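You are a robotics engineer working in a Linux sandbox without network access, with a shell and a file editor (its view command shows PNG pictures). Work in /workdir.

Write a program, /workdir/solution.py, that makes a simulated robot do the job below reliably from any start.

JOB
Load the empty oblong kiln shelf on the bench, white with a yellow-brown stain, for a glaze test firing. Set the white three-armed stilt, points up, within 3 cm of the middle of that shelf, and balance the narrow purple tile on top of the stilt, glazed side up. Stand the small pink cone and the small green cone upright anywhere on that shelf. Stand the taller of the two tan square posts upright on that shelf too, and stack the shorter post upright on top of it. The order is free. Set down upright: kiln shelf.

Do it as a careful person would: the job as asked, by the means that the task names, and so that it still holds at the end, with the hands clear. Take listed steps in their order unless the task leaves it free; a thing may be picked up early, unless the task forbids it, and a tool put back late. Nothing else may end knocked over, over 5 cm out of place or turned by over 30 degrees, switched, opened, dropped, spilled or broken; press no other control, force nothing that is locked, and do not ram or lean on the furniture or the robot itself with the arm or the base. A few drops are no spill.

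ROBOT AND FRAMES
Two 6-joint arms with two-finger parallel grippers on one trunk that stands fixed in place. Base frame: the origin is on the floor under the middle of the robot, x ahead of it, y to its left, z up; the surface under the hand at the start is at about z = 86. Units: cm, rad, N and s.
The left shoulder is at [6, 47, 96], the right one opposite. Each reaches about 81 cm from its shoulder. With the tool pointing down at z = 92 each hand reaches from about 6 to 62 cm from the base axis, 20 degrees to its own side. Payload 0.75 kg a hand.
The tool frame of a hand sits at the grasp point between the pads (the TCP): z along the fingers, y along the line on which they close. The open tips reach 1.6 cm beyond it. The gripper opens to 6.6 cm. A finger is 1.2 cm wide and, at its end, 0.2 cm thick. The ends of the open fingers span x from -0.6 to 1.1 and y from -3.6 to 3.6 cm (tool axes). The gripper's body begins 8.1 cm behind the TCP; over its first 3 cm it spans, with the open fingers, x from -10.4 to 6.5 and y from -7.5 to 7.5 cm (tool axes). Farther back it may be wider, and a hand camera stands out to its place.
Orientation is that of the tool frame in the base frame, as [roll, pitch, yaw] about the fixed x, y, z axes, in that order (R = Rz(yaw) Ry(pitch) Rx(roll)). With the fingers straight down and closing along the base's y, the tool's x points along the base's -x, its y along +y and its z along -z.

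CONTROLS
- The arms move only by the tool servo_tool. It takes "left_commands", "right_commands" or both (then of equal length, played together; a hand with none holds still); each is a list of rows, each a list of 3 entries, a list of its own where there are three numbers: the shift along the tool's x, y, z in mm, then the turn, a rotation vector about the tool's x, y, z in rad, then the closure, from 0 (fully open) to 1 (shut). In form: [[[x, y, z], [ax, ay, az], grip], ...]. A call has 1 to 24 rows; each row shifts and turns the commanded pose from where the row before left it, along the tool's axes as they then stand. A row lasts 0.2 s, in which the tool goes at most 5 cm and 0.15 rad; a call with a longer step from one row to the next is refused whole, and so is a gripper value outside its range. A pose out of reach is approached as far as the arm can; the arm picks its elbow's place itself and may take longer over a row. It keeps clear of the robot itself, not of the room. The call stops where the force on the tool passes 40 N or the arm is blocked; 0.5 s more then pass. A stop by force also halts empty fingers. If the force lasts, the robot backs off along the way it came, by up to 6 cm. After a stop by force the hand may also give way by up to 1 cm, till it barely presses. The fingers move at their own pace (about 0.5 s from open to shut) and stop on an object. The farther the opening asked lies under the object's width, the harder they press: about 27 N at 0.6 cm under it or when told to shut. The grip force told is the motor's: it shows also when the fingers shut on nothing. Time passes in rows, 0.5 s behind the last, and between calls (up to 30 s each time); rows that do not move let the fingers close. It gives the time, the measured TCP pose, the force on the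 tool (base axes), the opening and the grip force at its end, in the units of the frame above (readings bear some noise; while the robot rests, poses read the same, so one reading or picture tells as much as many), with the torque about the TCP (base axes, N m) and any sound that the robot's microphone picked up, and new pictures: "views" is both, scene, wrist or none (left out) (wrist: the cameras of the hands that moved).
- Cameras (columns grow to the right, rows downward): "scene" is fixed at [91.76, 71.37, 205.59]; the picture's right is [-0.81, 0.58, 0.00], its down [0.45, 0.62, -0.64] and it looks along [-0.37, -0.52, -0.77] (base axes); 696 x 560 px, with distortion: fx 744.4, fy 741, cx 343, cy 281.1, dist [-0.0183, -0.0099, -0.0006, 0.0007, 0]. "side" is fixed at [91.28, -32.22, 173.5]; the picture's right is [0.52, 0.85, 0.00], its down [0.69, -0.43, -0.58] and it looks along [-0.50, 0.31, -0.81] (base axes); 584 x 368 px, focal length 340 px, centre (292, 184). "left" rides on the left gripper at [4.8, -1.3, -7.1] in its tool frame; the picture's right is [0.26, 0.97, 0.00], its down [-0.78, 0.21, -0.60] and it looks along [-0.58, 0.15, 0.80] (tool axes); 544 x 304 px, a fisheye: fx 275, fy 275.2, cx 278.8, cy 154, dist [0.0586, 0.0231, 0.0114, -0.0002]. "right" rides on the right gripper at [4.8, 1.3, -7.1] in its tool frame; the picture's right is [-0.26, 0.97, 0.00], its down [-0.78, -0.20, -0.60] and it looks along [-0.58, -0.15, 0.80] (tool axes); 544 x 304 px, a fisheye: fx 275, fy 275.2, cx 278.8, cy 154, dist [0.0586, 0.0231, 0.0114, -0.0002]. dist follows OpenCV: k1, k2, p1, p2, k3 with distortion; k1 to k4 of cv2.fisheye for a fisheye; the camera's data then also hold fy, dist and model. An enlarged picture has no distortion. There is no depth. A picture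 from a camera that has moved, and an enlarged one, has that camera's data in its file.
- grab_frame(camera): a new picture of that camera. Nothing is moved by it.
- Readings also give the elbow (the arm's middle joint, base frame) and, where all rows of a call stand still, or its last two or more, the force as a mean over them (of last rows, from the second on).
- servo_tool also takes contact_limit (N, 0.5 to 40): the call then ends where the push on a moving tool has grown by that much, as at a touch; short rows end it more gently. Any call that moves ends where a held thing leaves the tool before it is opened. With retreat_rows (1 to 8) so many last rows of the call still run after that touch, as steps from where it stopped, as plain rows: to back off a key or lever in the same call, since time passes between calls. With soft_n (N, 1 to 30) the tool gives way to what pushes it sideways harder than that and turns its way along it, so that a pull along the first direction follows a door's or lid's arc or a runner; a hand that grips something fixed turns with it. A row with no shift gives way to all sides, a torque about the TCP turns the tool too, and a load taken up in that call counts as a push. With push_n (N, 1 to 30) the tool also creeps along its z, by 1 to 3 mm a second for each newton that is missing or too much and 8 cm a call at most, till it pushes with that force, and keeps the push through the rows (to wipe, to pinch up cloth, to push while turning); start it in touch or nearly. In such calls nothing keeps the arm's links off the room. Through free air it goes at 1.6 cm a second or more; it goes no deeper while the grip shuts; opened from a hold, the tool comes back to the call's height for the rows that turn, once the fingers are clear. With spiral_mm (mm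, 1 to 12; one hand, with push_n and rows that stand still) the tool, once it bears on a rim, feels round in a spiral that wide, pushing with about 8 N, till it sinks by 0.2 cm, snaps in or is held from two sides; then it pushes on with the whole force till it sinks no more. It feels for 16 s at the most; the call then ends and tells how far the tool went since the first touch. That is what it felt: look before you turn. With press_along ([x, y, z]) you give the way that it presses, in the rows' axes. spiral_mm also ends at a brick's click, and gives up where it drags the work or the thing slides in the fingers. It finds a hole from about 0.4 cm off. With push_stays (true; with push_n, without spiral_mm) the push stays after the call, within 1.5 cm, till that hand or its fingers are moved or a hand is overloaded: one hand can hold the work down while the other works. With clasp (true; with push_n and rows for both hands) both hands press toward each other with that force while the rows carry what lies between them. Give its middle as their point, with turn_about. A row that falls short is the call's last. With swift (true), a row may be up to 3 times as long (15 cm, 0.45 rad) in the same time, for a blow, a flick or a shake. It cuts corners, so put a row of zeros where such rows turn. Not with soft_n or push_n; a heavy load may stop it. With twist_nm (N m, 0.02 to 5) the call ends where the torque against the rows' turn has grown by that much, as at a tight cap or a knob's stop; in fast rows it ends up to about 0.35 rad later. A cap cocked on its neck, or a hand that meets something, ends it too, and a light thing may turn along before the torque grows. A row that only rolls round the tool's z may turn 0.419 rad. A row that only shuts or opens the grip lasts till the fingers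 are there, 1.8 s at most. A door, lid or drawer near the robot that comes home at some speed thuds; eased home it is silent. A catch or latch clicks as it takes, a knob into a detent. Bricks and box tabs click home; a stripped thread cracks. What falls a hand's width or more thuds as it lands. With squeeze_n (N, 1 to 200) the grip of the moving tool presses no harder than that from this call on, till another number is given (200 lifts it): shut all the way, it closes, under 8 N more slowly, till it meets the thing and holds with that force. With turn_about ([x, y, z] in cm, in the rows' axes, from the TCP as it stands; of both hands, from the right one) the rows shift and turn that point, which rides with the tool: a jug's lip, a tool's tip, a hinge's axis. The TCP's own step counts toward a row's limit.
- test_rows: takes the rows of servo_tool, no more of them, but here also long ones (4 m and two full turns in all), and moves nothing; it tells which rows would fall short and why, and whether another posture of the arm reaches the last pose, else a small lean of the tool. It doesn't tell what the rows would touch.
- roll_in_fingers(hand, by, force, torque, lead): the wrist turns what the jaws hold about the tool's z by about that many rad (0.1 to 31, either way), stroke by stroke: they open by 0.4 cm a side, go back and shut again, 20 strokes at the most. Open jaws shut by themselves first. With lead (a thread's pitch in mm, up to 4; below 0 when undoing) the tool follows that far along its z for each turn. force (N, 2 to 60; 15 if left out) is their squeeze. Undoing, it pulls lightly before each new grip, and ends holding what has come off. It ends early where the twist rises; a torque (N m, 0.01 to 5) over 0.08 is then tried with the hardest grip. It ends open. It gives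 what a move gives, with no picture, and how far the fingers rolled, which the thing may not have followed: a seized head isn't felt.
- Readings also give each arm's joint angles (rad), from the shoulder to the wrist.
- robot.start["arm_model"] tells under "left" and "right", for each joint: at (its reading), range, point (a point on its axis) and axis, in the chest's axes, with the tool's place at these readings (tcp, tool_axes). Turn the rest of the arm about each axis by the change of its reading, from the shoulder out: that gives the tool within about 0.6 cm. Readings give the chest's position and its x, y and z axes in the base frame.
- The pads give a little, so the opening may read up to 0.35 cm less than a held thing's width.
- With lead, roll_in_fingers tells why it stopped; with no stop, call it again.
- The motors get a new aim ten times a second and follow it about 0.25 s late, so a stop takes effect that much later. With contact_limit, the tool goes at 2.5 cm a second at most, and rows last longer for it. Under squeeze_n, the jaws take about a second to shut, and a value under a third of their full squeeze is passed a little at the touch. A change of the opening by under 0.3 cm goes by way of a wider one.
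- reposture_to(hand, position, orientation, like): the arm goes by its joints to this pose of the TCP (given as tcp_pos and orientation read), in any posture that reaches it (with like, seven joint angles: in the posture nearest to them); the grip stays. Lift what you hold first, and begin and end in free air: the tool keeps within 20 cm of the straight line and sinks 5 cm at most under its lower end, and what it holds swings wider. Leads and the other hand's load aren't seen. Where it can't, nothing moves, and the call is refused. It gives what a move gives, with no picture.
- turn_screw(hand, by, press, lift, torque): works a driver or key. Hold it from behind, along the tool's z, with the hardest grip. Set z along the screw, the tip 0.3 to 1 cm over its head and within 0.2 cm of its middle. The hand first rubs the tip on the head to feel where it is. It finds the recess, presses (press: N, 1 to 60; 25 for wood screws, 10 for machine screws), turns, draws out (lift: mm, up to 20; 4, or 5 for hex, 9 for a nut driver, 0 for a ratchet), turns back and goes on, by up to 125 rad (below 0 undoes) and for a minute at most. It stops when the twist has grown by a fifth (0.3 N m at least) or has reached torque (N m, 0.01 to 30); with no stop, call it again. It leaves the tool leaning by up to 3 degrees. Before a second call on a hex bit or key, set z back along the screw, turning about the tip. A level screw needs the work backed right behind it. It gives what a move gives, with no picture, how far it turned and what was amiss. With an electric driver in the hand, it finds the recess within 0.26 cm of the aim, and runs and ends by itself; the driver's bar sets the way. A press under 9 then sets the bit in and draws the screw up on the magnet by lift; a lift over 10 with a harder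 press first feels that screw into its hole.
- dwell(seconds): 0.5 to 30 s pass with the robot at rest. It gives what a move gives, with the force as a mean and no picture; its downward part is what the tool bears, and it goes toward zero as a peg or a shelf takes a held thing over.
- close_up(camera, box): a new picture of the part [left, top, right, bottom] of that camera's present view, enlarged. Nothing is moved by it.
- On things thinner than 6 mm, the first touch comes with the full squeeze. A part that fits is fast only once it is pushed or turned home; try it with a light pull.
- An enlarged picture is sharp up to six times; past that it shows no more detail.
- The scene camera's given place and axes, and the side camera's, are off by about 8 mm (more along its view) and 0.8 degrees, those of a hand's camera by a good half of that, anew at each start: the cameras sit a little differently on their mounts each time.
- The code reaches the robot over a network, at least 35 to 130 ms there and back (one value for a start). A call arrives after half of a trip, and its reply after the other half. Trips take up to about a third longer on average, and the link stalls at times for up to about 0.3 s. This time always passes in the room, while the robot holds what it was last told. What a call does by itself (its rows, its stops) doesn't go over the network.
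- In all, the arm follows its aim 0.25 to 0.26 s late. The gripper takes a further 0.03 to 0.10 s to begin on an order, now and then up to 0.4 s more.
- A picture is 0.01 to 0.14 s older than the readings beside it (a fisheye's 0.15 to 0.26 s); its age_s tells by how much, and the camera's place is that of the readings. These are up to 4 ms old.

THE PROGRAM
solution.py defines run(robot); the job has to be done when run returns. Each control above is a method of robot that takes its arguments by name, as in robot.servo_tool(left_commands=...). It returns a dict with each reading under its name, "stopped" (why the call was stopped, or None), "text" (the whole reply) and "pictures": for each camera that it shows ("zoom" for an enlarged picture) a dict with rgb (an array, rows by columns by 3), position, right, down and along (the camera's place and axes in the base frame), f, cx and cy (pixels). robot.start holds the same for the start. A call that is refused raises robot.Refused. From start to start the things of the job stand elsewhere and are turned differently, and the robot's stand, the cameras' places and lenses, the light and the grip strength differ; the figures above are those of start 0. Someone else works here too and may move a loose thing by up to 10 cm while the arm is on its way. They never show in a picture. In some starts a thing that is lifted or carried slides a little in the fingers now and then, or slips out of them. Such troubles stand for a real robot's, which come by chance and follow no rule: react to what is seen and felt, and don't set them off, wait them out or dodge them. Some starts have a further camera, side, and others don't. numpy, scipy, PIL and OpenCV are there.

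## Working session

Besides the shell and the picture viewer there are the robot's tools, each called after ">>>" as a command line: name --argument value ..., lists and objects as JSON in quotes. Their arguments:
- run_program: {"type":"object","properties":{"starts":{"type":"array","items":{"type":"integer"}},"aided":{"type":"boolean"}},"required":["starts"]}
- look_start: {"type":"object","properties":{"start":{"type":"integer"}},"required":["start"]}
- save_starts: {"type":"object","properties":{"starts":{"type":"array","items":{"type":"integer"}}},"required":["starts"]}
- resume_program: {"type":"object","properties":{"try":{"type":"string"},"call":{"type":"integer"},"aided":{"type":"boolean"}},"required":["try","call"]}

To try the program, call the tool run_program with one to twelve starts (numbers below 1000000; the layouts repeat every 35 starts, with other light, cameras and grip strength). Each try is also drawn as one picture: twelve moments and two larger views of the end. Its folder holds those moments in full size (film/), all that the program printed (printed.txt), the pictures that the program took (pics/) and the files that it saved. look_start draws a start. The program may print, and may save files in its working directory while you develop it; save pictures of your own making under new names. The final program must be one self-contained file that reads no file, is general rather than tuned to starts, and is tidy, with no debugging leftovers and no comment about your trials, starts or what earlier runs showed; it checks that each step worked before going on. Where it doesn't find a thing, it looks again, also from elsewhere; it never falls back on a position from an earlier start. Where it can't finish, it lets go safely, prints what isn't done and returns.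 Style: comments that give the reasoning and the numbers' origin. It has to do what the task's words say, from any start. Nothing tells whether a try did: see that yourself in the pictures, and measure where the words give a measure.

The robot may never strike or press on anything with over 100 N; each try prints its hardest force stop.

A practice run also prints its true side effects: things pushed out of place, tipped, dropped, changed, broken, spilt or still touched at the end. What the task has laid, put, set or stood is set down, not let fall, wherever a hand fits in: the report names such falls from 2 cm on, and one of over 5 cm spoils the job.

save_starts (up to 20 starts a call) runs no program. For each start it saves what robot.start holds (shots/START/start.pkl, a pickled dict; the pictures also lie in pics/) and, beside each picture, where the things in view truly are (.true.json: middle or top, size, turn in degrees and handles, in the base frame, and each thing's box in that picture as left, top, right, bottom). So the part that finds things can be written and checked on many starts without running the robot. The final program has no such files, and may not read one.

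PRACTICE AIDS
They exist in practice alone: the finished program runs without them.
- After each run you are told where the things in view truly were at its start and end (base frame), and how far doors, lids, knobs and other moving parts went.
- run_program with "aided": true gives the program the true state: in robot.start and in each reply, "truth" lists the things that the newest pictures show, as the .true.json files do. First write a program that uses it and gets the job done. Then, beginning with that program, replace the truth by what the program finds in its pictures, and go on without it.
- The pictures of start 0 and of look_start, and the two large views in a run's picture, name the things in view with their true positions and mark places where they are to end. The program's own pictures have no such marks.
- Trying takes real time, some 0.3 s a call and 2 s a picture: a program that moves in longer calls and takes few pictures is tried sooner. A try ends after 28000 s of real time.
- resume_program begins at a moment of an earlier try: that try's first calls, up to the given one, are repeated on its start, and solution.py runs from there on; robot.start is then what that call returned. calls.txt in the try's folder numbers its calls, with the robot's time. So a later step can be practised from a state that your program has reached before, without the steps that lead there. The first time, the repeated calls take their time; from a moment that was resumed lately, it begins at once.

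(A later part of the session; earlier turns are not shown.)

```bash
cd /workdir && cat dev/p6_chain.py dev/p7_arm.py
```

```text
# ---------------------------------------------------------------------------
# An arm's geometry. Joint order: waist, shoulder, elbow, forearm roll, wrist pitch, tool roll.
# ---------------------------------------------------------------------------

JOINTS = [0, 1, 3, 4, 5, 6]     # the readings list a seventh joint, which is fixed
TOOL_IN_LINK = np.array([[0.0, 0, 1], [0, 1, 0], [-1, 0, 0]])


def turns(axis, angles):
    """Rotation matrices about one coordinate axis for an array of angles."""
    angles = np.asarray(angles, float)
    i, j = (axis + 1) % 3, (axis + 2) % 3
    result = np.zeros(angles.shape + (3, 3))
    result[..., axis, axis] = 1
    result[..., i, i] = result[..., j, j] = np.cos(angles)
    result[..., j, i], result[..., i, j] = np.sin(angles), -np.sin(angles)
    return result


def tool_turn(heading, lean):
    """Fingers down, tipped by `lean` toward the heading; the camera is on the side behind."""
    return turns(2, heading) @ turns(1, np.pi / 2 - np.asarray(lean)) @ TOOL_IN_LINK


def poses(turn, place):
    """Like pose, for arrays."""
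    result = np.zeros(np.broadcast_shapes(turn.shape[:-2], np.shape(place)[:-1]) + (4, 4))
    result[..., :3, :3], result[..., :3, 3], result[..., 3, 3] = turn, place, 1
    return result


class Chain:
    """Closed-form kinematics of the arm as its motors see it; works on arrays of postures."""

    def __init__(self, model, chest):
        at, points = np.array(model["at"])[JOINTS], np.array(model["point"])[JOINTS]
        self.limits = np.array(model["range"])[JOINTS]
        self.mirror = np.sign(model["axis"][0][2])
        self.shoulder = points[1] + [0, 0, chest[2]]
        links = np.array([points[2] - points[1], points[4] - points[2], model["tcp"] - points[4]])
        self.lengths = np.linalg.norm(links, axis=1)
        flat = links @ turns(2, self.mirror * at[0])
        self.zero = np.arctan2(-flat[:2, 2], flat[:2, 0]) - [at[1], at[1] + at[2]]

    def forward(self, q):
        """The tool's pose, the elbow and the wrist."""
        q = np.moveaxis(np.asarray(q, float), -1, 0)
        waist = turns(2, self.mirror * q[0])
        upper, fore = waist @ turns(1, self.zero[0] + q[1]), waist @ turns(1, self.zero[1] + q[1] + q[2])
        hand = fore @ turns(0, self.mirror * q[3]) @ turns(1, q[4]) @ turns(0, self.mirror * q[5])
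        elbow = self.shoulder + self.lengths[0] * upper[..., 0]
        wrist = elbow + self.lengths[1] * fore[..., 0]
        return poses(hand @ TOOL_IN_LINK, wrist + self.lengths[2] * hand[..., 0]), elbow, wrist

    def backward(self, tool):
        """The posture with the elbow up and the wrist bent down; out of reach, the arm is straight."""
        hand = tool[..., :3, :3] @ TOOL_IN_LINK.T
        x, y, z = np.moveaxis(tool[..., :3, 3] - self.lengths[2] * hand[..., 0] - self.shoulder, -1, 0)
        a, b = self.lengths[:2]
        azimuth = np.arctan2(y, x)
        bend = np.arccos(np.clip((x * x + y * y + z * z - a * a - b * b) / (2 * a * b), -1, 1))
        upper = np.arctan2(-z, np.hypot(x, y)) - np.arctan2(b * np.sin(bend), a + b * np.cos(bend))
        m = np.swapaxes(turns(2, azimuth) @ turns(1, upper + bend), -1, -2) @ hand
        return np.stack([self.mirror * azimuth, upper - self.zero[0], bend + self.zero[0] - self.zero[1],
                         self.mirror * np.arctan2(m[..., 1, 0], -m[..., 2, 0]),
                         np.arccos(m[..., 0, 0].clip(-1, 1)),
                         self.mirror * np.arctan2(m[..., 0, 1], m[..., 0, 2])], -1)


# ---------------------------------------------------------------------------
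# The hand, in its tool frame, measured in close-ups
# ---------------------------------------------------------------------------

OPEN = 6.6
# The pads slope back by 5 degrees, so the fingers hold with the edges of their tips, which are 1 cm
# long. This is the middle between those edges.
PINCH = np.array([0.35, 0.0, 1.6])
# Slices through a finger: z, the span in x, and the span in y counted from the tip's inner edge.
FINGER = [(1.61, -0.13, 0.83, 0.01, 0.2), (-2.4, -1.55, 1.66, 0.39, 1.9), (-3.6, -2.0, 1.95, 0.5, 2.35),
          (-5.2, -2.75, 2.9, 0.62, 2.6), (-7.5, -2.1, 2.1, 0.7, 2.7)]
# The rail, the wrist and the two camera housings, each with 0.5 cm to spare.
HAND_BODY = [box(-2.7, 2.7, -8, 8, -10.8, -7.2), np.vstack([ring(4.2, -22.5), ring(4.2, -10)])] + [
    [(x, y, z) for x, z in profile for y in (-2.9, 2.9)] for profile in (
        [(2, -7.5), (5.7, -6.2), (6.9, -8), (5.5, -9.6), (2, -9.6)],
        [(-4, -8.3), (-10.4, -8.8), (-12.1, -12), (-7.6, -14.5), (-2, -13.5)])]


def fingers(gap, slices=FINGER):
    return [[(x, side * (gap / 2 + y), z) for z, x0, x1, y0, y1 in slices for x in (x0, x1) for y in (y0, y1)]
            for side in (-1, 1)]


@functools.cache
def hand_shape(gap):
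    return Shape(fingers(gap) + HAND_BODY, spacing=0.55)


def fit_mount(view, gap):
    """Where a hand's camera sits, from the outlines of the open fingers; None if they don't show.

    The view's frame is the camera's given pose in the tool frame, which is off by about 0.5 cm.
    """
    shape, given = Shape(fingers(gap, FINGER[:2]), spacing=0.12), view.frame
    shape.blunt[:] = True
    best = (0.7, None)
    for start in itertools.product((0, -0.5, 0.5), repeat=2):
        x = np.r_[start, np.zeros(4)]
        for reach in (14, 8, 3):
            view.frame = nudged(given, x)
            matches = edge_matches(view, shape, np.eye(4), reach)
            # The model's cut through the fingers is no real edge.
            matches = tuple(part[matches[0][:, 2] > FINGER[1][0] + 0.05] for part in matches)
            found = strong(matches, 0.2)
            x, _ = robust_fit(lambda p: edge_misses(view, found, np.eye(4), nudged(given, p)), x,
                              [0.5] * 3 + [0.008] * 3, max(0.15 * reach, 0.5), 4)
        close = np.abs(edge_misses(view, found, np.eye(4), nudged(given, x))) < 0.8
        if close.sum() > 60 and close.sum() / len(matches[0]) > best[0]:
            best = (close.sum() / len(matches[0]), nudged(given, x))
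        if best[0] > 0.9:
            break
    return best[1]


# ---------------------------------------------------------------------------
# Driving an arm
# ---------------------------------------------------------------------------

class Trouble(Exception):
    """A step did not go as planned; the job goes on from a fresh look."""


# How far the six joints' zeros and the scene camera's frame (shift, turn) may be off.
CALIBRATION_SPREAD = np.array([0.04, 0.02, 0.02, 0.06, 0.04, 0.05, 2.5, 2.5, 0.2, 0.003, 0.003, 0.015])


class Arm:
    """One arm: what it was last told, what its motors read, and where its tool truly is.

    Postures are motor readings. Poses are in the scene camera's frame, in which the things are known.
    """

    def __init__(self, robot, name):
        self.robot, self.name = robot, name
        self.chain = Chain(robot.start["arm_model"][name], robot.start["chest position"])
        self.read(robot.start)
        self.told, self.grip, self.load = self.reading, 0.0, 0.0
        self.given_mount = inverse(self.reading) @ View(robot.start["pictures"][name]).frame
        # Per joint: the way it last went, where it last went on, and what its aim must lead it by.
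        self.way, self.anchor, self.lead = np.zeros(6), self.q.copy(), np.zeros(6)
        self.offsets, self.base, self.mount, self.sightings = np.zeros(6), np.eye(4), None, []
        self.in_step, self.mishaps = False, []

    def read(self, reply):
        turn = Rotation.from_euler("xyz", reply[self.name + "_orientation"]).as_matrix()
        self.reading = pose(turn, reply[self.name + "_tcp_pos"])
        self.q, self.gap = self.chain.backward(self.reading), reply[self.name + "_finger_gap"]

    def tool(self, q=None):
        return self.base @ self.chain.forward((self.q if q is None else q) + self.offsets)[0]

    def posture(self, tool):
        return self.chain.backward(inverse(self.base) @ tool) - self.offsets

    def calibrate(self, tool, covariance):
        """Takes in a sighting of the tool's true pose. The readings' error is a fixed angle a joint."""
        floor = np.diag([0.06] * 3 + [0.0015] * 3) ** 2
        self.sightings.append((self.q, tool, np.linalg.inv(np.linalg.cholesky(covariance + floor))))
        postures = np.array([sighting[0] for sighting in self.sightings])

        def residuals(x):
            tools = nudged(np.eye(4), x[6:]) @ self.chain.forward(postures + x[:6])[0]
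            return np.concatenate([weight @ difference(seen, model)
                                   for model, (_, seen, weight) in zip(tools, self.sightings)])

        # Unweighted rounds first: at the outset every sighting looks like an outlier.
        x, _ = robust_fit(lambda p: residuals(p) / 5, np.zeros(12), CALIBRATION_SPREAD, 10, 1)
        x, _ = robust_fit(residuals, x, CALIBRATION_SPREAD, 1.5, 6)
        self.offsets, self.base = x[:6], nudged(np.eye(4), x[6:])
        # What is left, such as the bending under a load, holds near this posture.
        model = self.tool()
        rest = floor @ np.linalg.solve(floor + covariance, difference(tool, model))
        self.base = nudged(model, rest) @ inverse(model) @ self.base

    def strain(self, q):
        """Per joint, the aim that makes up for gravity, and how far friction holds the joint back.

        Both grow with the levers; the factors, in mrad, were fitted to the readings of many moves.
        """
        tool, elbow, wrist = (point - self.chain.shoulder if point.ndim == 1 else point[:3, 3] - self.chain.shoulder
                              for point in self.chain.forward(np.r_[0, q[1:]]))
        upper, fore, hand = elbow[0], tool[0] - elbow[0], tool[0] - wrist[0]
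        sag = [0, -0.62 * upper - 0.35 * fore - 0.38 * self.load * tool[0], -(0.17 + 0.16 * self.load) * fore,
               0.44 * self.chain.mirror * tool[1], -(0.21 + 1.2 * self.load) * hand, 0]
        return 1e-3 * np.array([sag, [2.7, 10.0 + 0.32 * upper + 0.1 * fore, 6.4, 1.1, 3.0, 2.6]])

    def get_in_step(self):
        """Rows count from the pose last commanded, which no reading tells; this makes it a known one."""
        aim = self.q + self.strain(self.q)[0]
        target = self.chain.forward(aim)[0]
        self.read(self.robot.reposture_to(
            hand=self.name, position=target[:3, 3].tolist(), like=np.insert(aim, 2, 0).tolist(),
            orientation=Rotation.from_matrix(target[:3, :3]).as_euler("xyz").tolist()))
        self.told, self.in_step = target, True

    def send(self, rows):
        in_step, self.in_step = self.in_step, False
        for first in range(0, len(rows), 24):
            reply = self.robot.servo_tool(**{self.name + "_commands": rows[first:first + 24]})
            self.read(reply)
            if reply["stopped"] or "out of reach" in reply["text"]:
                # The robot now counts further rows from about where the tool is.
                self.told = self.reading
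                raise Trouble(reply["stopped"] or f"the {self.name} arm fell short")
        self.in_step = in_step

    def rest_rows(self, count):
        return [[[0, 0, 0], [0, 0, 0], self.grip]] * count

    def play(self, postures, rest):
        """One row a posture. Each joint is aimed beyond it by the friction of the way it goes."""
        rows, self.anchor = [], self.q.copy()
        for q in postures:
            # A step of the encoders, 1.5 mrad, is no reason to turn round.
            moved = np.abs(q - self.anchor) > 0.0016
            self.way[moved], self.anchor[moved] = np.sign(q - self.anchor)[moved], q[moved]
            sag, friction = self.strain(q)
            aim = q + sag + self.way * friction + self.lead
            # The robot straightens its elbow no farther than to 0.6 rad.
            aim[2] = max(aim[2], 0.62)
            target = self.chain.forward(aim)[0]
            step = difference(target, self.told)
            parts = int(max(np.linalg.norm(step[:3]) / 4.9, np.linalg.norm(step[3:]) / 0.147)) + 1
            for _ in range(parts):
                axes = self.told[:3, :3].T
                rows.append([(10 * axes @ step[:3] / parts).tolist(), (axes @ step[3:] / parts).tolist(), self.grip])
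                self.told = nudged(self.told, step / parts)
        self.send(rows + self.rest_rows(rest))

    def follow(self, path, speed, rest=0):
        """Along closely spaced postures, easing in and out, at up to `speed` cm/s or 0.03 rad a cm."""
        tools = self.chain.forward(path)[0]
        steps = np.array([difference(b, a) for a, b in zip(tools, tools[1:])])
        lengths = np.r_[0, np.cumsum(1e-6 + np.maximum(np.linalg.norm(steps[:, :3], axis=1),
                                                       np.linalg.norm(steps[:, 3:], axis=1) / 0.03))]
        # Easing makes the fastest row 1.5 times the mean; a long way is split over calls.
        rows = 1.5 * lengths[-1] / (0.2 * speed)
        calls = int(rows / 19) + 1
        share = np.linspace(0, 1, int(rows / calls) + 3)[1:]
        self.lead *= 0.5
        for call in range(calls):
            at = (call + share ** 2 * (3 - 2 * share)) / calls * lengths[-1]
            postures = np.array([np.interp(at, lengths, joint) for joint in path.T]).T
            self.play(postures, rest if call == calls - 1 else 1)

    def line(self, tool):
        """Postures along the straight way from where the tool is to that pose."""
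        start = self.tool()
        step = difference(tool, start)
        return self.posture(np.array([nudged(start, share * step) for share in np.linspace(0, 1, 12)]))

    def miss(self, tool):
        """From where the fingertips are to where that pose has them."""
        return apply(tool, PINCH) - apply(self.tool(), PINCH)

    def move(self, tool, speed=6.0, within=0.4, tries=3):
        """Straight to the pose, then corrected till the fingertips are within that many cm of it."""
        goal = self.posture(tool)
        if np.abs(goal - self.q).max() > 0.02:
            self.follow(self.line(tool), speed, 2)
        elif np.linalg.norm(self.miss(tool)) > within:
            self.play([goal], 2)
        for _ in range(tries):
            if np.linalg.norm(self.miss(tool)) < within:
                break
            # A joint that fell short gets more lead; one that went too far mainly has to turn round.
            # The lead is bounded, as the hand may be standing on something.
            error = goal - self.q
            self.lead = (self.lead + np.where(error * self.way > 0, 0.8, 0.4) * error).clip(-0.015, 0.015)
            self.play([goal], 2)

    def open_to(self, gap):
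        grip = float(np.clip(1 - gap / OPEN, 0, 1))
        if grip != self.grip:
            self.grip = grip
            self.send(self.rest_rows(3))

    def picture(self):
        """A wide view from the hand, without distortion, with the fingers masked."""
        # The picture is up to 0.26 s old, and the arm creeps for about a second after a move.
        self.send(self.rest_rows(1))
        view = View(self.robot.close_up(camera=self.name, box=[60, 0, 484, 304])["pictures"]["zoom"])
        self.q = self.chain.backward(view.frame @ inverse(self.given_mount))
        view.frame = self.given_mount
        if self.mount is None and self.gap > 6:
            self.mount = fit_mount(view, self.gap)
        view.frame = self.given_mount if self.mount is None else self.mount
        hand = grow(silhouette(view, hand_shape(round(self.gap, 1)), np.eye(4)), 4)
        view.usable = ~grow(hand & (view.smooth.max(-1) < 75), 3)
        view.frame = self.tool() @ view.frame
        return view
```

```bash
cd /workdir && cat dev/p8_world.py; cat dev/dbg.py; cat dev/build.sh
```

```text
# ---------------------------------------------------------------------------
# What is known of the bench
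# ---------------------------------------------------------------------------

SUPPORT = {"tile": "stilt", "short post": "tall post"}
# The stilt's points are 4.85 cm apart, too far for the 1.9 cm tile, which therefore lies across the
# hub between them: square to one arm and 0.55 cm toward it, which leaves 0.6 cm to the nearest points.
SEATS = {"tile": np.array([flat_pose(0, 0, ARM_TOP + 0.12, k * 120 * DEG) @ flat_pose(0.55, 0, 0, np.pi / 2)
                           for k in range(3)]),
         "short post": flat_pose(0, 0, SHAPES["tall post"].height, 0)[None]}
# A right fit scores 0.75 to 1, or down to 0.4 in poor light, and a fit to anything else rarely above 0.55.
GONE, STILL_THERE, FOUND = 0.35, 0.55, 0.68


class World:
    """The poses of the shelf and the things, kept up to date from the cameras."""

    def __init__(self, robot):
        self.robot = robot
        self.shelf = self.scene_frame = self.wood_map = self.coat_map = None
        # A lost thing keeps its last pose, so that the arms still keep clear of that place.
        self.things, self.lost = {}, set()

    def knows(self, name):
        return name in self.things and name not in self.lost

    def solids(self, *without):
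        return [(SHAPES[name], frame) for name, frame in self.things.items() if name not in without]

    def on_shelf(self, points, margin=0.0):
        return (np.abs(apply(inverse(self.shelf), points)[..., :2]) < SHELF_HALF - margin).all(-1)

    def places(self, name, middle, radius=13):
        """Points round the middle at which the thing could stand; it may have been moved by 10 cm."""
        x, y = np.round(middle[:2])
        grid = plane_grid(max(x - radius, 18), x + radius, y - radius, y + radius, BENCH_Z, 0.5).reshape(-1, 3)
        grid[self.on_shelf(grid), 2] = SHELF_Z
        if self.knows(SUPPORT.get(name)):
            x, y, z = (self.things[SUPPORT[name]] @ SEATS[name][0])[:3, 3]
            grid = np.vstack([grid, plane_grid(x - 2.5, x + 2.6, y - 2.5, y + 2.6, z, 0.5).reshape(-1, 3)])
        return grid[np.linalg.norm(grid[:, :2] - middle[:2], axis=1) < radius]

    def set_tone(self, view):
        """Sets the wood's tone in this view, from the wood and the shelf's coat that it shows."""
        wood = self.wood_map.points[::10, ::10][self.wood_map.known[::10, ::10]]
        coat = apply(self.shelf, self.coat_map.points[::10, ::10].reshape(-1, 3))
        points = np.vstack([wood, coat])
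        pixels = view.project(points)
        values = tones(sample(view.smooth, pixels[None])[0])
        values[len(wood):] -= [0.34, -0.125, -0.16]
        away = np.linalg.norm(points - view.frame[:3, 3], axis=1)
        seen = view.shows(pixels) & ((points - view.frame[:3, 3]) @ view.frame[:3, 2] > 2)
        near = seen & (away < away[seen].min(initial=1e3) + 30)
        view.wood = np.median(values[near], 0) if near.any() else tones(np.median(view.rgb, (0, 1)))

    def scene(self, middle=None, radius=14):
        """The scene camera's picture, or its close-up round a point; None if that is out of view."""
        if middle is None:
            view = View(self.robot.grab_frame(camera="scene")["pictures"]["scene"])
        else:
            whole = View(self.robot.start["pictures"]["scene"])
            whole.frame = self.scene_frame
            centre, half = whole.project(middle), int(radius * whole.pixels_per_cm(middle))
            if not whole.shows(centre):
                return None
            corner = np.clip(centre - half, 0, whole.size - 2 * half).astype(int)
            reply = self.robot.close_up(camera="scene", box=[*corner.tolist(), *(corner + 2 * half).tolist()])
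            view = View(reply["pictures"]["zoom"])
        view.frame = self.scene_frame
        self.set_tone(view)
        return view

    def sharp_scene(self):
        """The scene camera's whole view at three times its plain sharpness."""
        whole = View(self.robot.grab_frame(camera="scene")["pictures"]["scene"])
        size = (whole.size * 0.345).astype(int)
        corners = [((whole.size - size) * share).astype(int) for share in itertools.product((0, 0.5, 1), repeat=2)]
        return stitch(whole, [View(self.robot.close_up(
            camera="scene", box=[*corner.tolist(), *(corner + size).tolist()])["pictures"]["zoom"])
            for corner in corners])

    def map_bench(self):
        """Finds the shelf and the things, and maps the markings of bench and shelf."""
        view = self.sharp_scene()
        rough = find_shelf(view)
        if rough is None:
            raise Trouble("the shelf is not in sight")
        self.shelf, share = fit_shelf(view, rough, level=True)
        if share < 0.4:
            raise Trouble("the shelf's border does not show")
        self.scene_frame, view.wood = view.frame, wood_tone(view)
        self.search_everywhere(view)
        free = view.usable & ~self.covered(view)
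        shelf = grow(silhouette(view, SHAPES["shelf"], self.shelf), 4)
        self.wood_map = PlaneMap(view, np.eye(4), (24, 100, -80, 80), BENCH_Z, free & ~shelf & bare_wood(view))
        self.coat_map = PlaneMap(view, self.shelf, (-23.8, 23.8, -11.7, 11.7), SHELF_HEIGHT, free)

    def covered(self, view):
        mask = np.zeros(view.usable.shape, np.uint8)
        for shape, frame in self.solids():
            silhouette(view, shape, frame, mask)
        return grow(mask, 4)

    def look(self, arm, held=None):
        """A view from the hand. Where the maps tell its place, that corrects the arm's calibration."""
        view = arm.picture()
        believed, usable = view.frame, view.usable
        if held is not None:
            view.usable = usable & ~grow(silhouette(view, SHAPES[held.name], arm.tool() @ inverse(held.grasp.tool)), 8)
        # Before the first sighting the camera may be 5 cm and 7 degrees off, later hardly at all.
        spread = np.array([2, 2, 1, 0.05, 0.05, 0.05]) * [1, 0.6, 0.4, 0.2][min(len(arm.sightings), 3)]
        covariance = locate_camera(view, [
            (self.wood_map, np.eye(4), lambda v: v.usable & ~self.covered(v)
             & ~grow(silhouette(v, SHAPES["shelf"], self.shelf), 4)),
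            (self.coat_map, self.shelf, lambda v: v.usable & ~self.covered(v))], self.shelf, self.solids(), spread)
        if covariance is not None and arm.mount is not None:
            # The camera's uncertain turn also shifts the tool, which lies some way before it.
            tool = view.frame @ inverse(arm.mount)
            lever = np.eye(6)
            lever[:3, 3:] = np.cross(np.eye(3), tool[:3, 3] - view.frame[:3, 3]).T
            arm.calibrate(tool, lever @ covariance @ lever.T)
            believed = arm.tool() @ arm.mount
        view.frame = believed
        self.set_tone(view)
        view.usable = usable
        return view

    def note(self, name, frame):
        self.things[name] = frame
        self.lost.discard(name)

    def search(self, view, name, places, rests, carried=()):
        """Looks for a thing at those places, lying in one of those ways; tells whether it is there."""
        others = self.solids(name, *self.lost) + list(carried)
        fits = []
        for rest in rests:
            fits += [fit_thing(view, name, guess, others) for guess in guesses(view, name, rest, places, 5)]
            if any(fit.quality > 0.9 and fit.share > 0.7 for fit in fits):
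                break
        for fit in sorted((fit for fit in fits if fit.share > 0.4), key=lambda fit: -fit.quality)[:2]:
            fit = best_fit(view, name, fit.frame, others)
            middle = apply(fit.frame, SHAPES[name].core).mean(0)
            taken = any(shape.distance(apply(inverse(other), middle)) < 0.2 for shape, other in others)
            if fit.quality > FOUND and fit.share > 0.4 and not taken:
                self.note(name, self.foot_first(name, fit.frame))
                return True
        return False

    def foot_first(self, name, frame):
        """A post's ends look alike. One that has fallen over has its foot at the end where it stood."""
        if "post" not in name or name not in self.things or frame[2, 2] > 0.5:
            return frame
        reverse = frame @ pose(rot([np.pi, 0, 0]), SHAPES[name].height * UP)
        return min(frame, reverse, key=lambda each: np.linalg.norm((each - self.things[name])[:2, 3]))

    def search_everywhere(self, view):
        """For what is missing: first in the strip before the shelves, and the tall things first, which
        may hide others."""
        for anywhere, name in itertools.product((False, True), ("tall post", "short post", *THINGS[:4])):
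            if not self.knows(name):
                places = self.places(name, np.array([40, 0]), 75)
                self.search(view, name, places[anywhere | (places[:, 0] < 52) & (places[:, 2] == BENCH_Z)], [UPRIGHT])

    def refresh(self, view, name, finest=0.0, carried=()):
        """Checks a thing, and looks round for it if it is not in its place. Tells whether it was seen.

        Its pose is corrected, unless by less than `finest` cm, which a distant camera can't judge.
        """
        known = self.things[name]
        fit = best_fit(view, name, known, self.solids(name, *self.lost) + list(carried))
        if fit.share > 0.3 and fit.quality > (STILL_THERE if self.knows(name) else FOUND):
            self.note(name, fit.frame if displacement(name, fit.frame, known) >= finest else known)
            return True
        if fit.share <= 0.3 and self.knows(name):
            return False
        if fit.quality < GONE:
            self.lost.add(name)
        return self.search(view, name, self.places(name, known[:3, 3]), [UPRIGHT] + FALLEN[name], carried)

    def loaded(self, name):
        """Whether this thing carries the one that belongs on it."""
        return any(self.knows(load) and np.linalg.norm((self.things[load] - self.things[name])[:2, 3]) < 2.5
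                   and (self.things[load] - self.things[name])[2, 3] > 0.6
                   for load in SUPPORT if SUPPORT[load] == name)

    def done(self, name):
        """Whether a thing stands where the job wants it."""
        if not self.knows(name) or self.things[name][2, 2] < np.cos(5 * DEG):
            return False
        place = self.things[name][:3, 3]
        if name in SUPPORT:
            support = SUPPORT[name]
            return (self.done(support) and self.loaded(support)
                    and np.linalg.norm((place - self.things[support][:3, 3])[:2]) < 1.2)
        if name == "stilt":
            # The middle of its outline is 0.6 cm off its hub, and that too must be within the 3 cm.
            return np.linalg.norm((place - self.shelf[:3, 3])[:2]) < 2.2
        return self.on_shelf(place, 2.2) and abs(place[2] - SHELF_Z) < 0.5

    def survey(self):
        """Checks everything with the scene camera, close up where the plain picture leaves a doubt."""
        view = self.scene()
        self.follow_shelf(view)
        for name in sorted(self.things, key=lambda name: -self.things[name][2, 3]):
            known = self.things[name]
            fit = fit_thing(view, name, known, self.solids(name, *self.lost))
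            sure = fit.quality > 0.8 and displacement(name, fit.frame, known) < 0.6
            if not (self.knows(name) and (sure or self.loaded(name))):
                near = self.scene(known[:3, 3] + 2 * UP)
                if near is not None:
                    self.refresh(near, name, 0.4)
        self.search_everywhere(view)

    def follow_shelf(self, view):
        """If the shelf has been pushed, moves it, and what is on it, to its new place."""
        frame, share = fit_shelf(view, self.shelf, self.solids())
        rough = find_shelf(view) if share < 0.5 else None
        if rough is not None:
            # The search knows no difference between the shelf's two ends; the map does.
            flipped = abs(wrap(yaw_of(rough) - yaw_of(self.shelf))) > np.pi / 2
            frame, share = fit_shelf(view, rough @ flat_pose(0, 0, 0, np.pi * flipped), self.solids())
        if share >= 0.5 and displacement("shelf", frame, self.shelf) > 0.5:
            for name, thing in list(self.things.items()):
                if self.on_shelf(thing[:3, 3]):
                    self.things[name] = frame @ inverse(self.shelf) @ thing
            self.shelf = frame


def displacement(name, frame, other):
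    """The farthest that any corner of the thing lies from its place in the other pose."""
    corners = SHAPES[name].corners
    return np.linalg.norm(apply(frame, corners) - apply(other, corners), axis=1).max()




# ======== development logging (not part of the final program) ========
import pickle, time, traceback, os
_LOG = open('log.txt', 'w'); _T0 = time.time(); _S = dict(t=0.0, truth={}, n=0, calls=0, pics=0, job=None)
_NAMES = {'kiln stilt': 'stilt', 'liner tile': 'tile', 'firing cone': 'pink cone', 'guard cone': 'green cone', 'kiln post': 'tall post', 'short kiln post': 'short post', 'half kiln shelf': 'shelf'}
np.set_printoptions(precision=2, suppress=True, linewidth=200)
def log(*a):
    print('%6.1f' % _S['t'], *a, file=_LOG, flush=True)
class _Spy:
    def __init__(self, robot): self.r = robot; self.start = robot.start; self.Refused = robot.Refused; self.see(robot.start)
    def see(self, r):
        _S['t'] = r.get('time_s', _S['t'])
        for t in r.get('truth') or []:
            if t['name'] in _NAMES and 'centre' in t:
                n = _NAMES[t['name']]; c = np.array(t.get('centre', t.get('top'))); old = _S['truth'].get(n)
                if old is None or np.abs(c - old[0]).max() > 0.15 or abs(t.get('yaw', 0) - old[1]) > 2:
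                    log('      TRUTH', n, c, 'y%s t%s' % (t.get('yaw'), t.get('tilt')), 'foot', t['foot_top_z'][0])
                    _S['truth'][n] = (c, t.get('yaw', 0))
    def __getattr__(self, k):
        def f(**kw):
            r = getattr(self.r, k)(**kw); _S['calls'] += 1; _S['pics'] += len(r.get('pictures') or {}); self.see(r)
            if r.get('stopped') or 'out of reach' in r['text'] or 'sound' in r['text'].lower():
                log('  CALL', _S['calls'], k, r.get('stopped'), '|', ' | '.join(l for l in r['text'].split('\n') if not l.startswith(('left_', 'right_', 'chest', 'time', 'left joints', 'right joints')))[:500])
            return r
        return f
def _wrap(obj, name, after):
    old = getattr(obj, name) if not isinstance(obj, dict) else obj[name]
    def new(*a, **k):
        t = time.process_time(); r = old(*a, **k); after(r, time.process_time() - t, *a, **k); return r
    if isinstance(obj, dict): obj[name] = new
    else: setattr(obj, name, new)
def _draw(view, shape, frame, im, col):
    p = view.project(apply(frame, shape.points[shape.visible(apply(inverse(frame), view.frame[:3, 3]))]))
    for q in p.clip(-1e4, 1e4): cv2.circle(im, (int(q[0] * 8), int(q[1] * 8)), 6, col, -1, cv2.LINE_AA, 3)
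def _keep(view, tag):
    job = _S['job']; _S['n'] += 1
    d = dict(rgb=cv2.imencode('.png', view.rgb.clip(0, 255).astype(np.uint8))[1], usable=np.packbits(view.usable), frame=view.frame, focal=view.focal, centre=view.centre, lens=view.lens, dist=view.dist, wood=view.wood,
             things=dict(job.world.things), shelf=job.world.shelf, tag=tag, call=_S['calls'],
             held=None if job.held is None else (job.held.name, job.in_hand(), job.held.arm.tool()))
    pickle.dump(d, open('v%03d.pkl' % _S['n'], 'wb')); return 'v%03d' % _S['n']
def _pp(f): return '(%.2f %.2f %.2f y%.0f%s)' % (*f[:3, 3], yaw_of(f) / DEG, '' if f[2, 2] > 0.9999 else ' t%.1f' % (np.arccos(min(f[2, 2], 1)) / DEG))
_oc = Arm.calibrate
def _cal(self, tool, cov):
    d = difference(tool, self.tool()); _oc(self, tool, cov)
    _S['cal'] = 'was off %s %s deg sd %.2f' % (d[:3], d[3:] / DEG, np.sqrt(np.trace(cov[:3, :3])))
Arm.calibrate = _cal
_wrap(World, 'look', lambda v, t, w, arm, *a: log('  look', arm.name, _keep(v, 'look'), 'c%d' % _S['calls'], _S.pop('cal', 'NOT LOCATED'), '' if arm.mount is not None else 'NO MOUNT'))
_wrap(World, 'scene', lambda v, t, w, *a: v is not None and log('  scene', _keep(v, 'scene'), 'c%d' % _S['calls'], *a))
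_wrap(World, 'map_bench', lambda r, t, w: log('map %.0fs' % t, 'shelf', _pp(w.shelf), *[n + _pp(f) for n, f in w.things.items()]))
_wrap(World, 'search', lambda r, t, w, v, n, *a: log('   search', n, r and _pp(w.things[n]), '%.1fs' % t))
_ofit = fit_thing
def fit_thing(view, name, frame, *a, **k):
    r = _ofit(view, name, frame, *a, **k)
    if k.get('reaches') == (): _S['unmoved'] = r[1]
    else: _S['fit'] = max(_S.get('fit', (0, 0)), (r[1], r[2]))
    return r
_obf = best_fit
def best_fit(*a):
    r = _obf(*a); _S.setdefault('bf', r); return r
_ochk = World.refresh
def _chk(self, view, name, *a, **k):
    old = self.things[name]; _S.pop('bf', None); r = _ochk(self, view, name, *a, **k); new = self.things[name]; d = difference(new, old)
    if r or _S['bf'].share > 0.3: log('   check', name, r, 'q%.2f s%.2f' % _S['bf'][1:], d[:3], d[3:] / DEG, 'LOST' * (name in self.lost))
    return r
World.refresh = _chk
_owh = Job.watch_held
def _wh(self):
    old = self.held.grasp.tool; _owh(self); new = self.held.grasp.tool; P = pose(np.eye(3), PINCH)
    d = difference(inverse(P) @ inverse(new) @ old @ P, np.eye(4))
    log('   in hand q%.2f s%.2f' % _S['fit'], 'u%.2f' % _S['unmoved'], d[:3], d[3:] / DEG, 'gap', self.held.arm.gap, _pp(self.in_hand()))
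Job.watch_held = _wh
_wrap(Job, 'watch', lambda *a: _S.pop('fit', None))
_omv = Arm.move
def _mv(self, tool, *a, **k):
    c = _S['calls']; _S['first'] = None; _omv(self, tool, *a, **k)
    log('  move', self.name, apply(tool, PINCH), 'first', _S.get('first'), 'miss', self.miss(tool), '%.1f deg' % (np.linalg.norm(difference(tool, self.tool())[3:]) / DEG), 'calls', _S['calls'] - c, 'lead', (self.lead * 1000).round())
Arm.move = _mv
_ofo = Arm.follow
def _fo(self, path, speed, rest=0):
    _ofo(self, path, speed, rest)
    if 8 < speed < 15: log('  follow', self.name, speed, 'miss', self.miss(self.tool(path[-1])), 'q', self.q)
    else: _S['first'] = self.miss(self.tool(path[-1]))
Arm.follow = _fo
_wrap(Arm, 'open_to', lambda r, t, arm, g: log('  gap', g, '->', arm.gap, 'c%d' % _S['calls']))
_wrap(globals(), 'plan_thing', lambda p, t, w, arms, n, *m: log('PLAN' if n in w.things else ' replan', n, '%.1f' % p.cost, '%.0fs' % t, *([] if p.goal is None else [p.arm.name, n in w.things and _pp(w.things[n]), '->', _pp(p.goal), 'lean %.0f' % (np.arcsin(-p.grasp.tool[2, 0]) / DEG), 'at', apply(p.grasp.tool, PINCH), 'c%d' % _S['calls']])))
_wrap(Job, 'hunt', lambda r, t, j, n: log('HUNTED', n, j.world.knows(n)))
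_wrap(Arm, 'get_in_step', lambda r, t, a: log('  sync', a.name, 'c%d' % _S['calls'], ((a.chain.backward(a.told) - a.q) * 1000).round()))
_oinit = Job.__init__
def _init(self, robot): _S['job'] = self; _oinit(self, robot)
Job.__init__ = _init
_otr = Trouble.__init__
def _tr(self, *a): log('TROUBLE', *a, 'c%d' % _S['calls']); _otr(self, *a)
Trouble.__init__ = _tr
_S['joints'] = []
_opl = Arm.play
def _pl(self, postures, rest):
    q0 = self.q.copy(); _opl(self, postures, rest)
    _S['joints'].append(dict(arm=self.name, aim=self.chain.backward(self.told), q=self.q.copy(), q0=q0, goal=np.array(postures[-1]), way=self.way.copy(), lead=self.lead.copy(), rest=rest, n=len(postures), load=self.load, held=_S['job'].held and _S['job'].held.name, z=apply(self.tool(), PINCH)[2], t=_S['t']))
Arm.play = _pl
_run = run
def run(robot):
    try: _run(_Spy(robot))
    except Exception:
        log(traceback.format_exc()); print(traceback.format_exc()[-700:])
    w = _S['job'].world; pickle.dump(_S['joints'], open('joints.pkl', 'wb'))
    if w.shelf is not None: log('END shelf', _pp(w.shelf), *[n + _pp(f) for n, f in w.things.items()])
    print('sim %.0f real %.0f cpu %.0f calls %d pics %d' % (_S['t'], time.time() - _T0, time.process_time(), _S['calls'], _S['pics']))
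#!/bin/sh
cd /workdir; cat $(LC_ALL=C ls dev/p[0-9A-Z]_*.py) > dev/lib.py; cat dev/lib.py "$@" > solution.py
```

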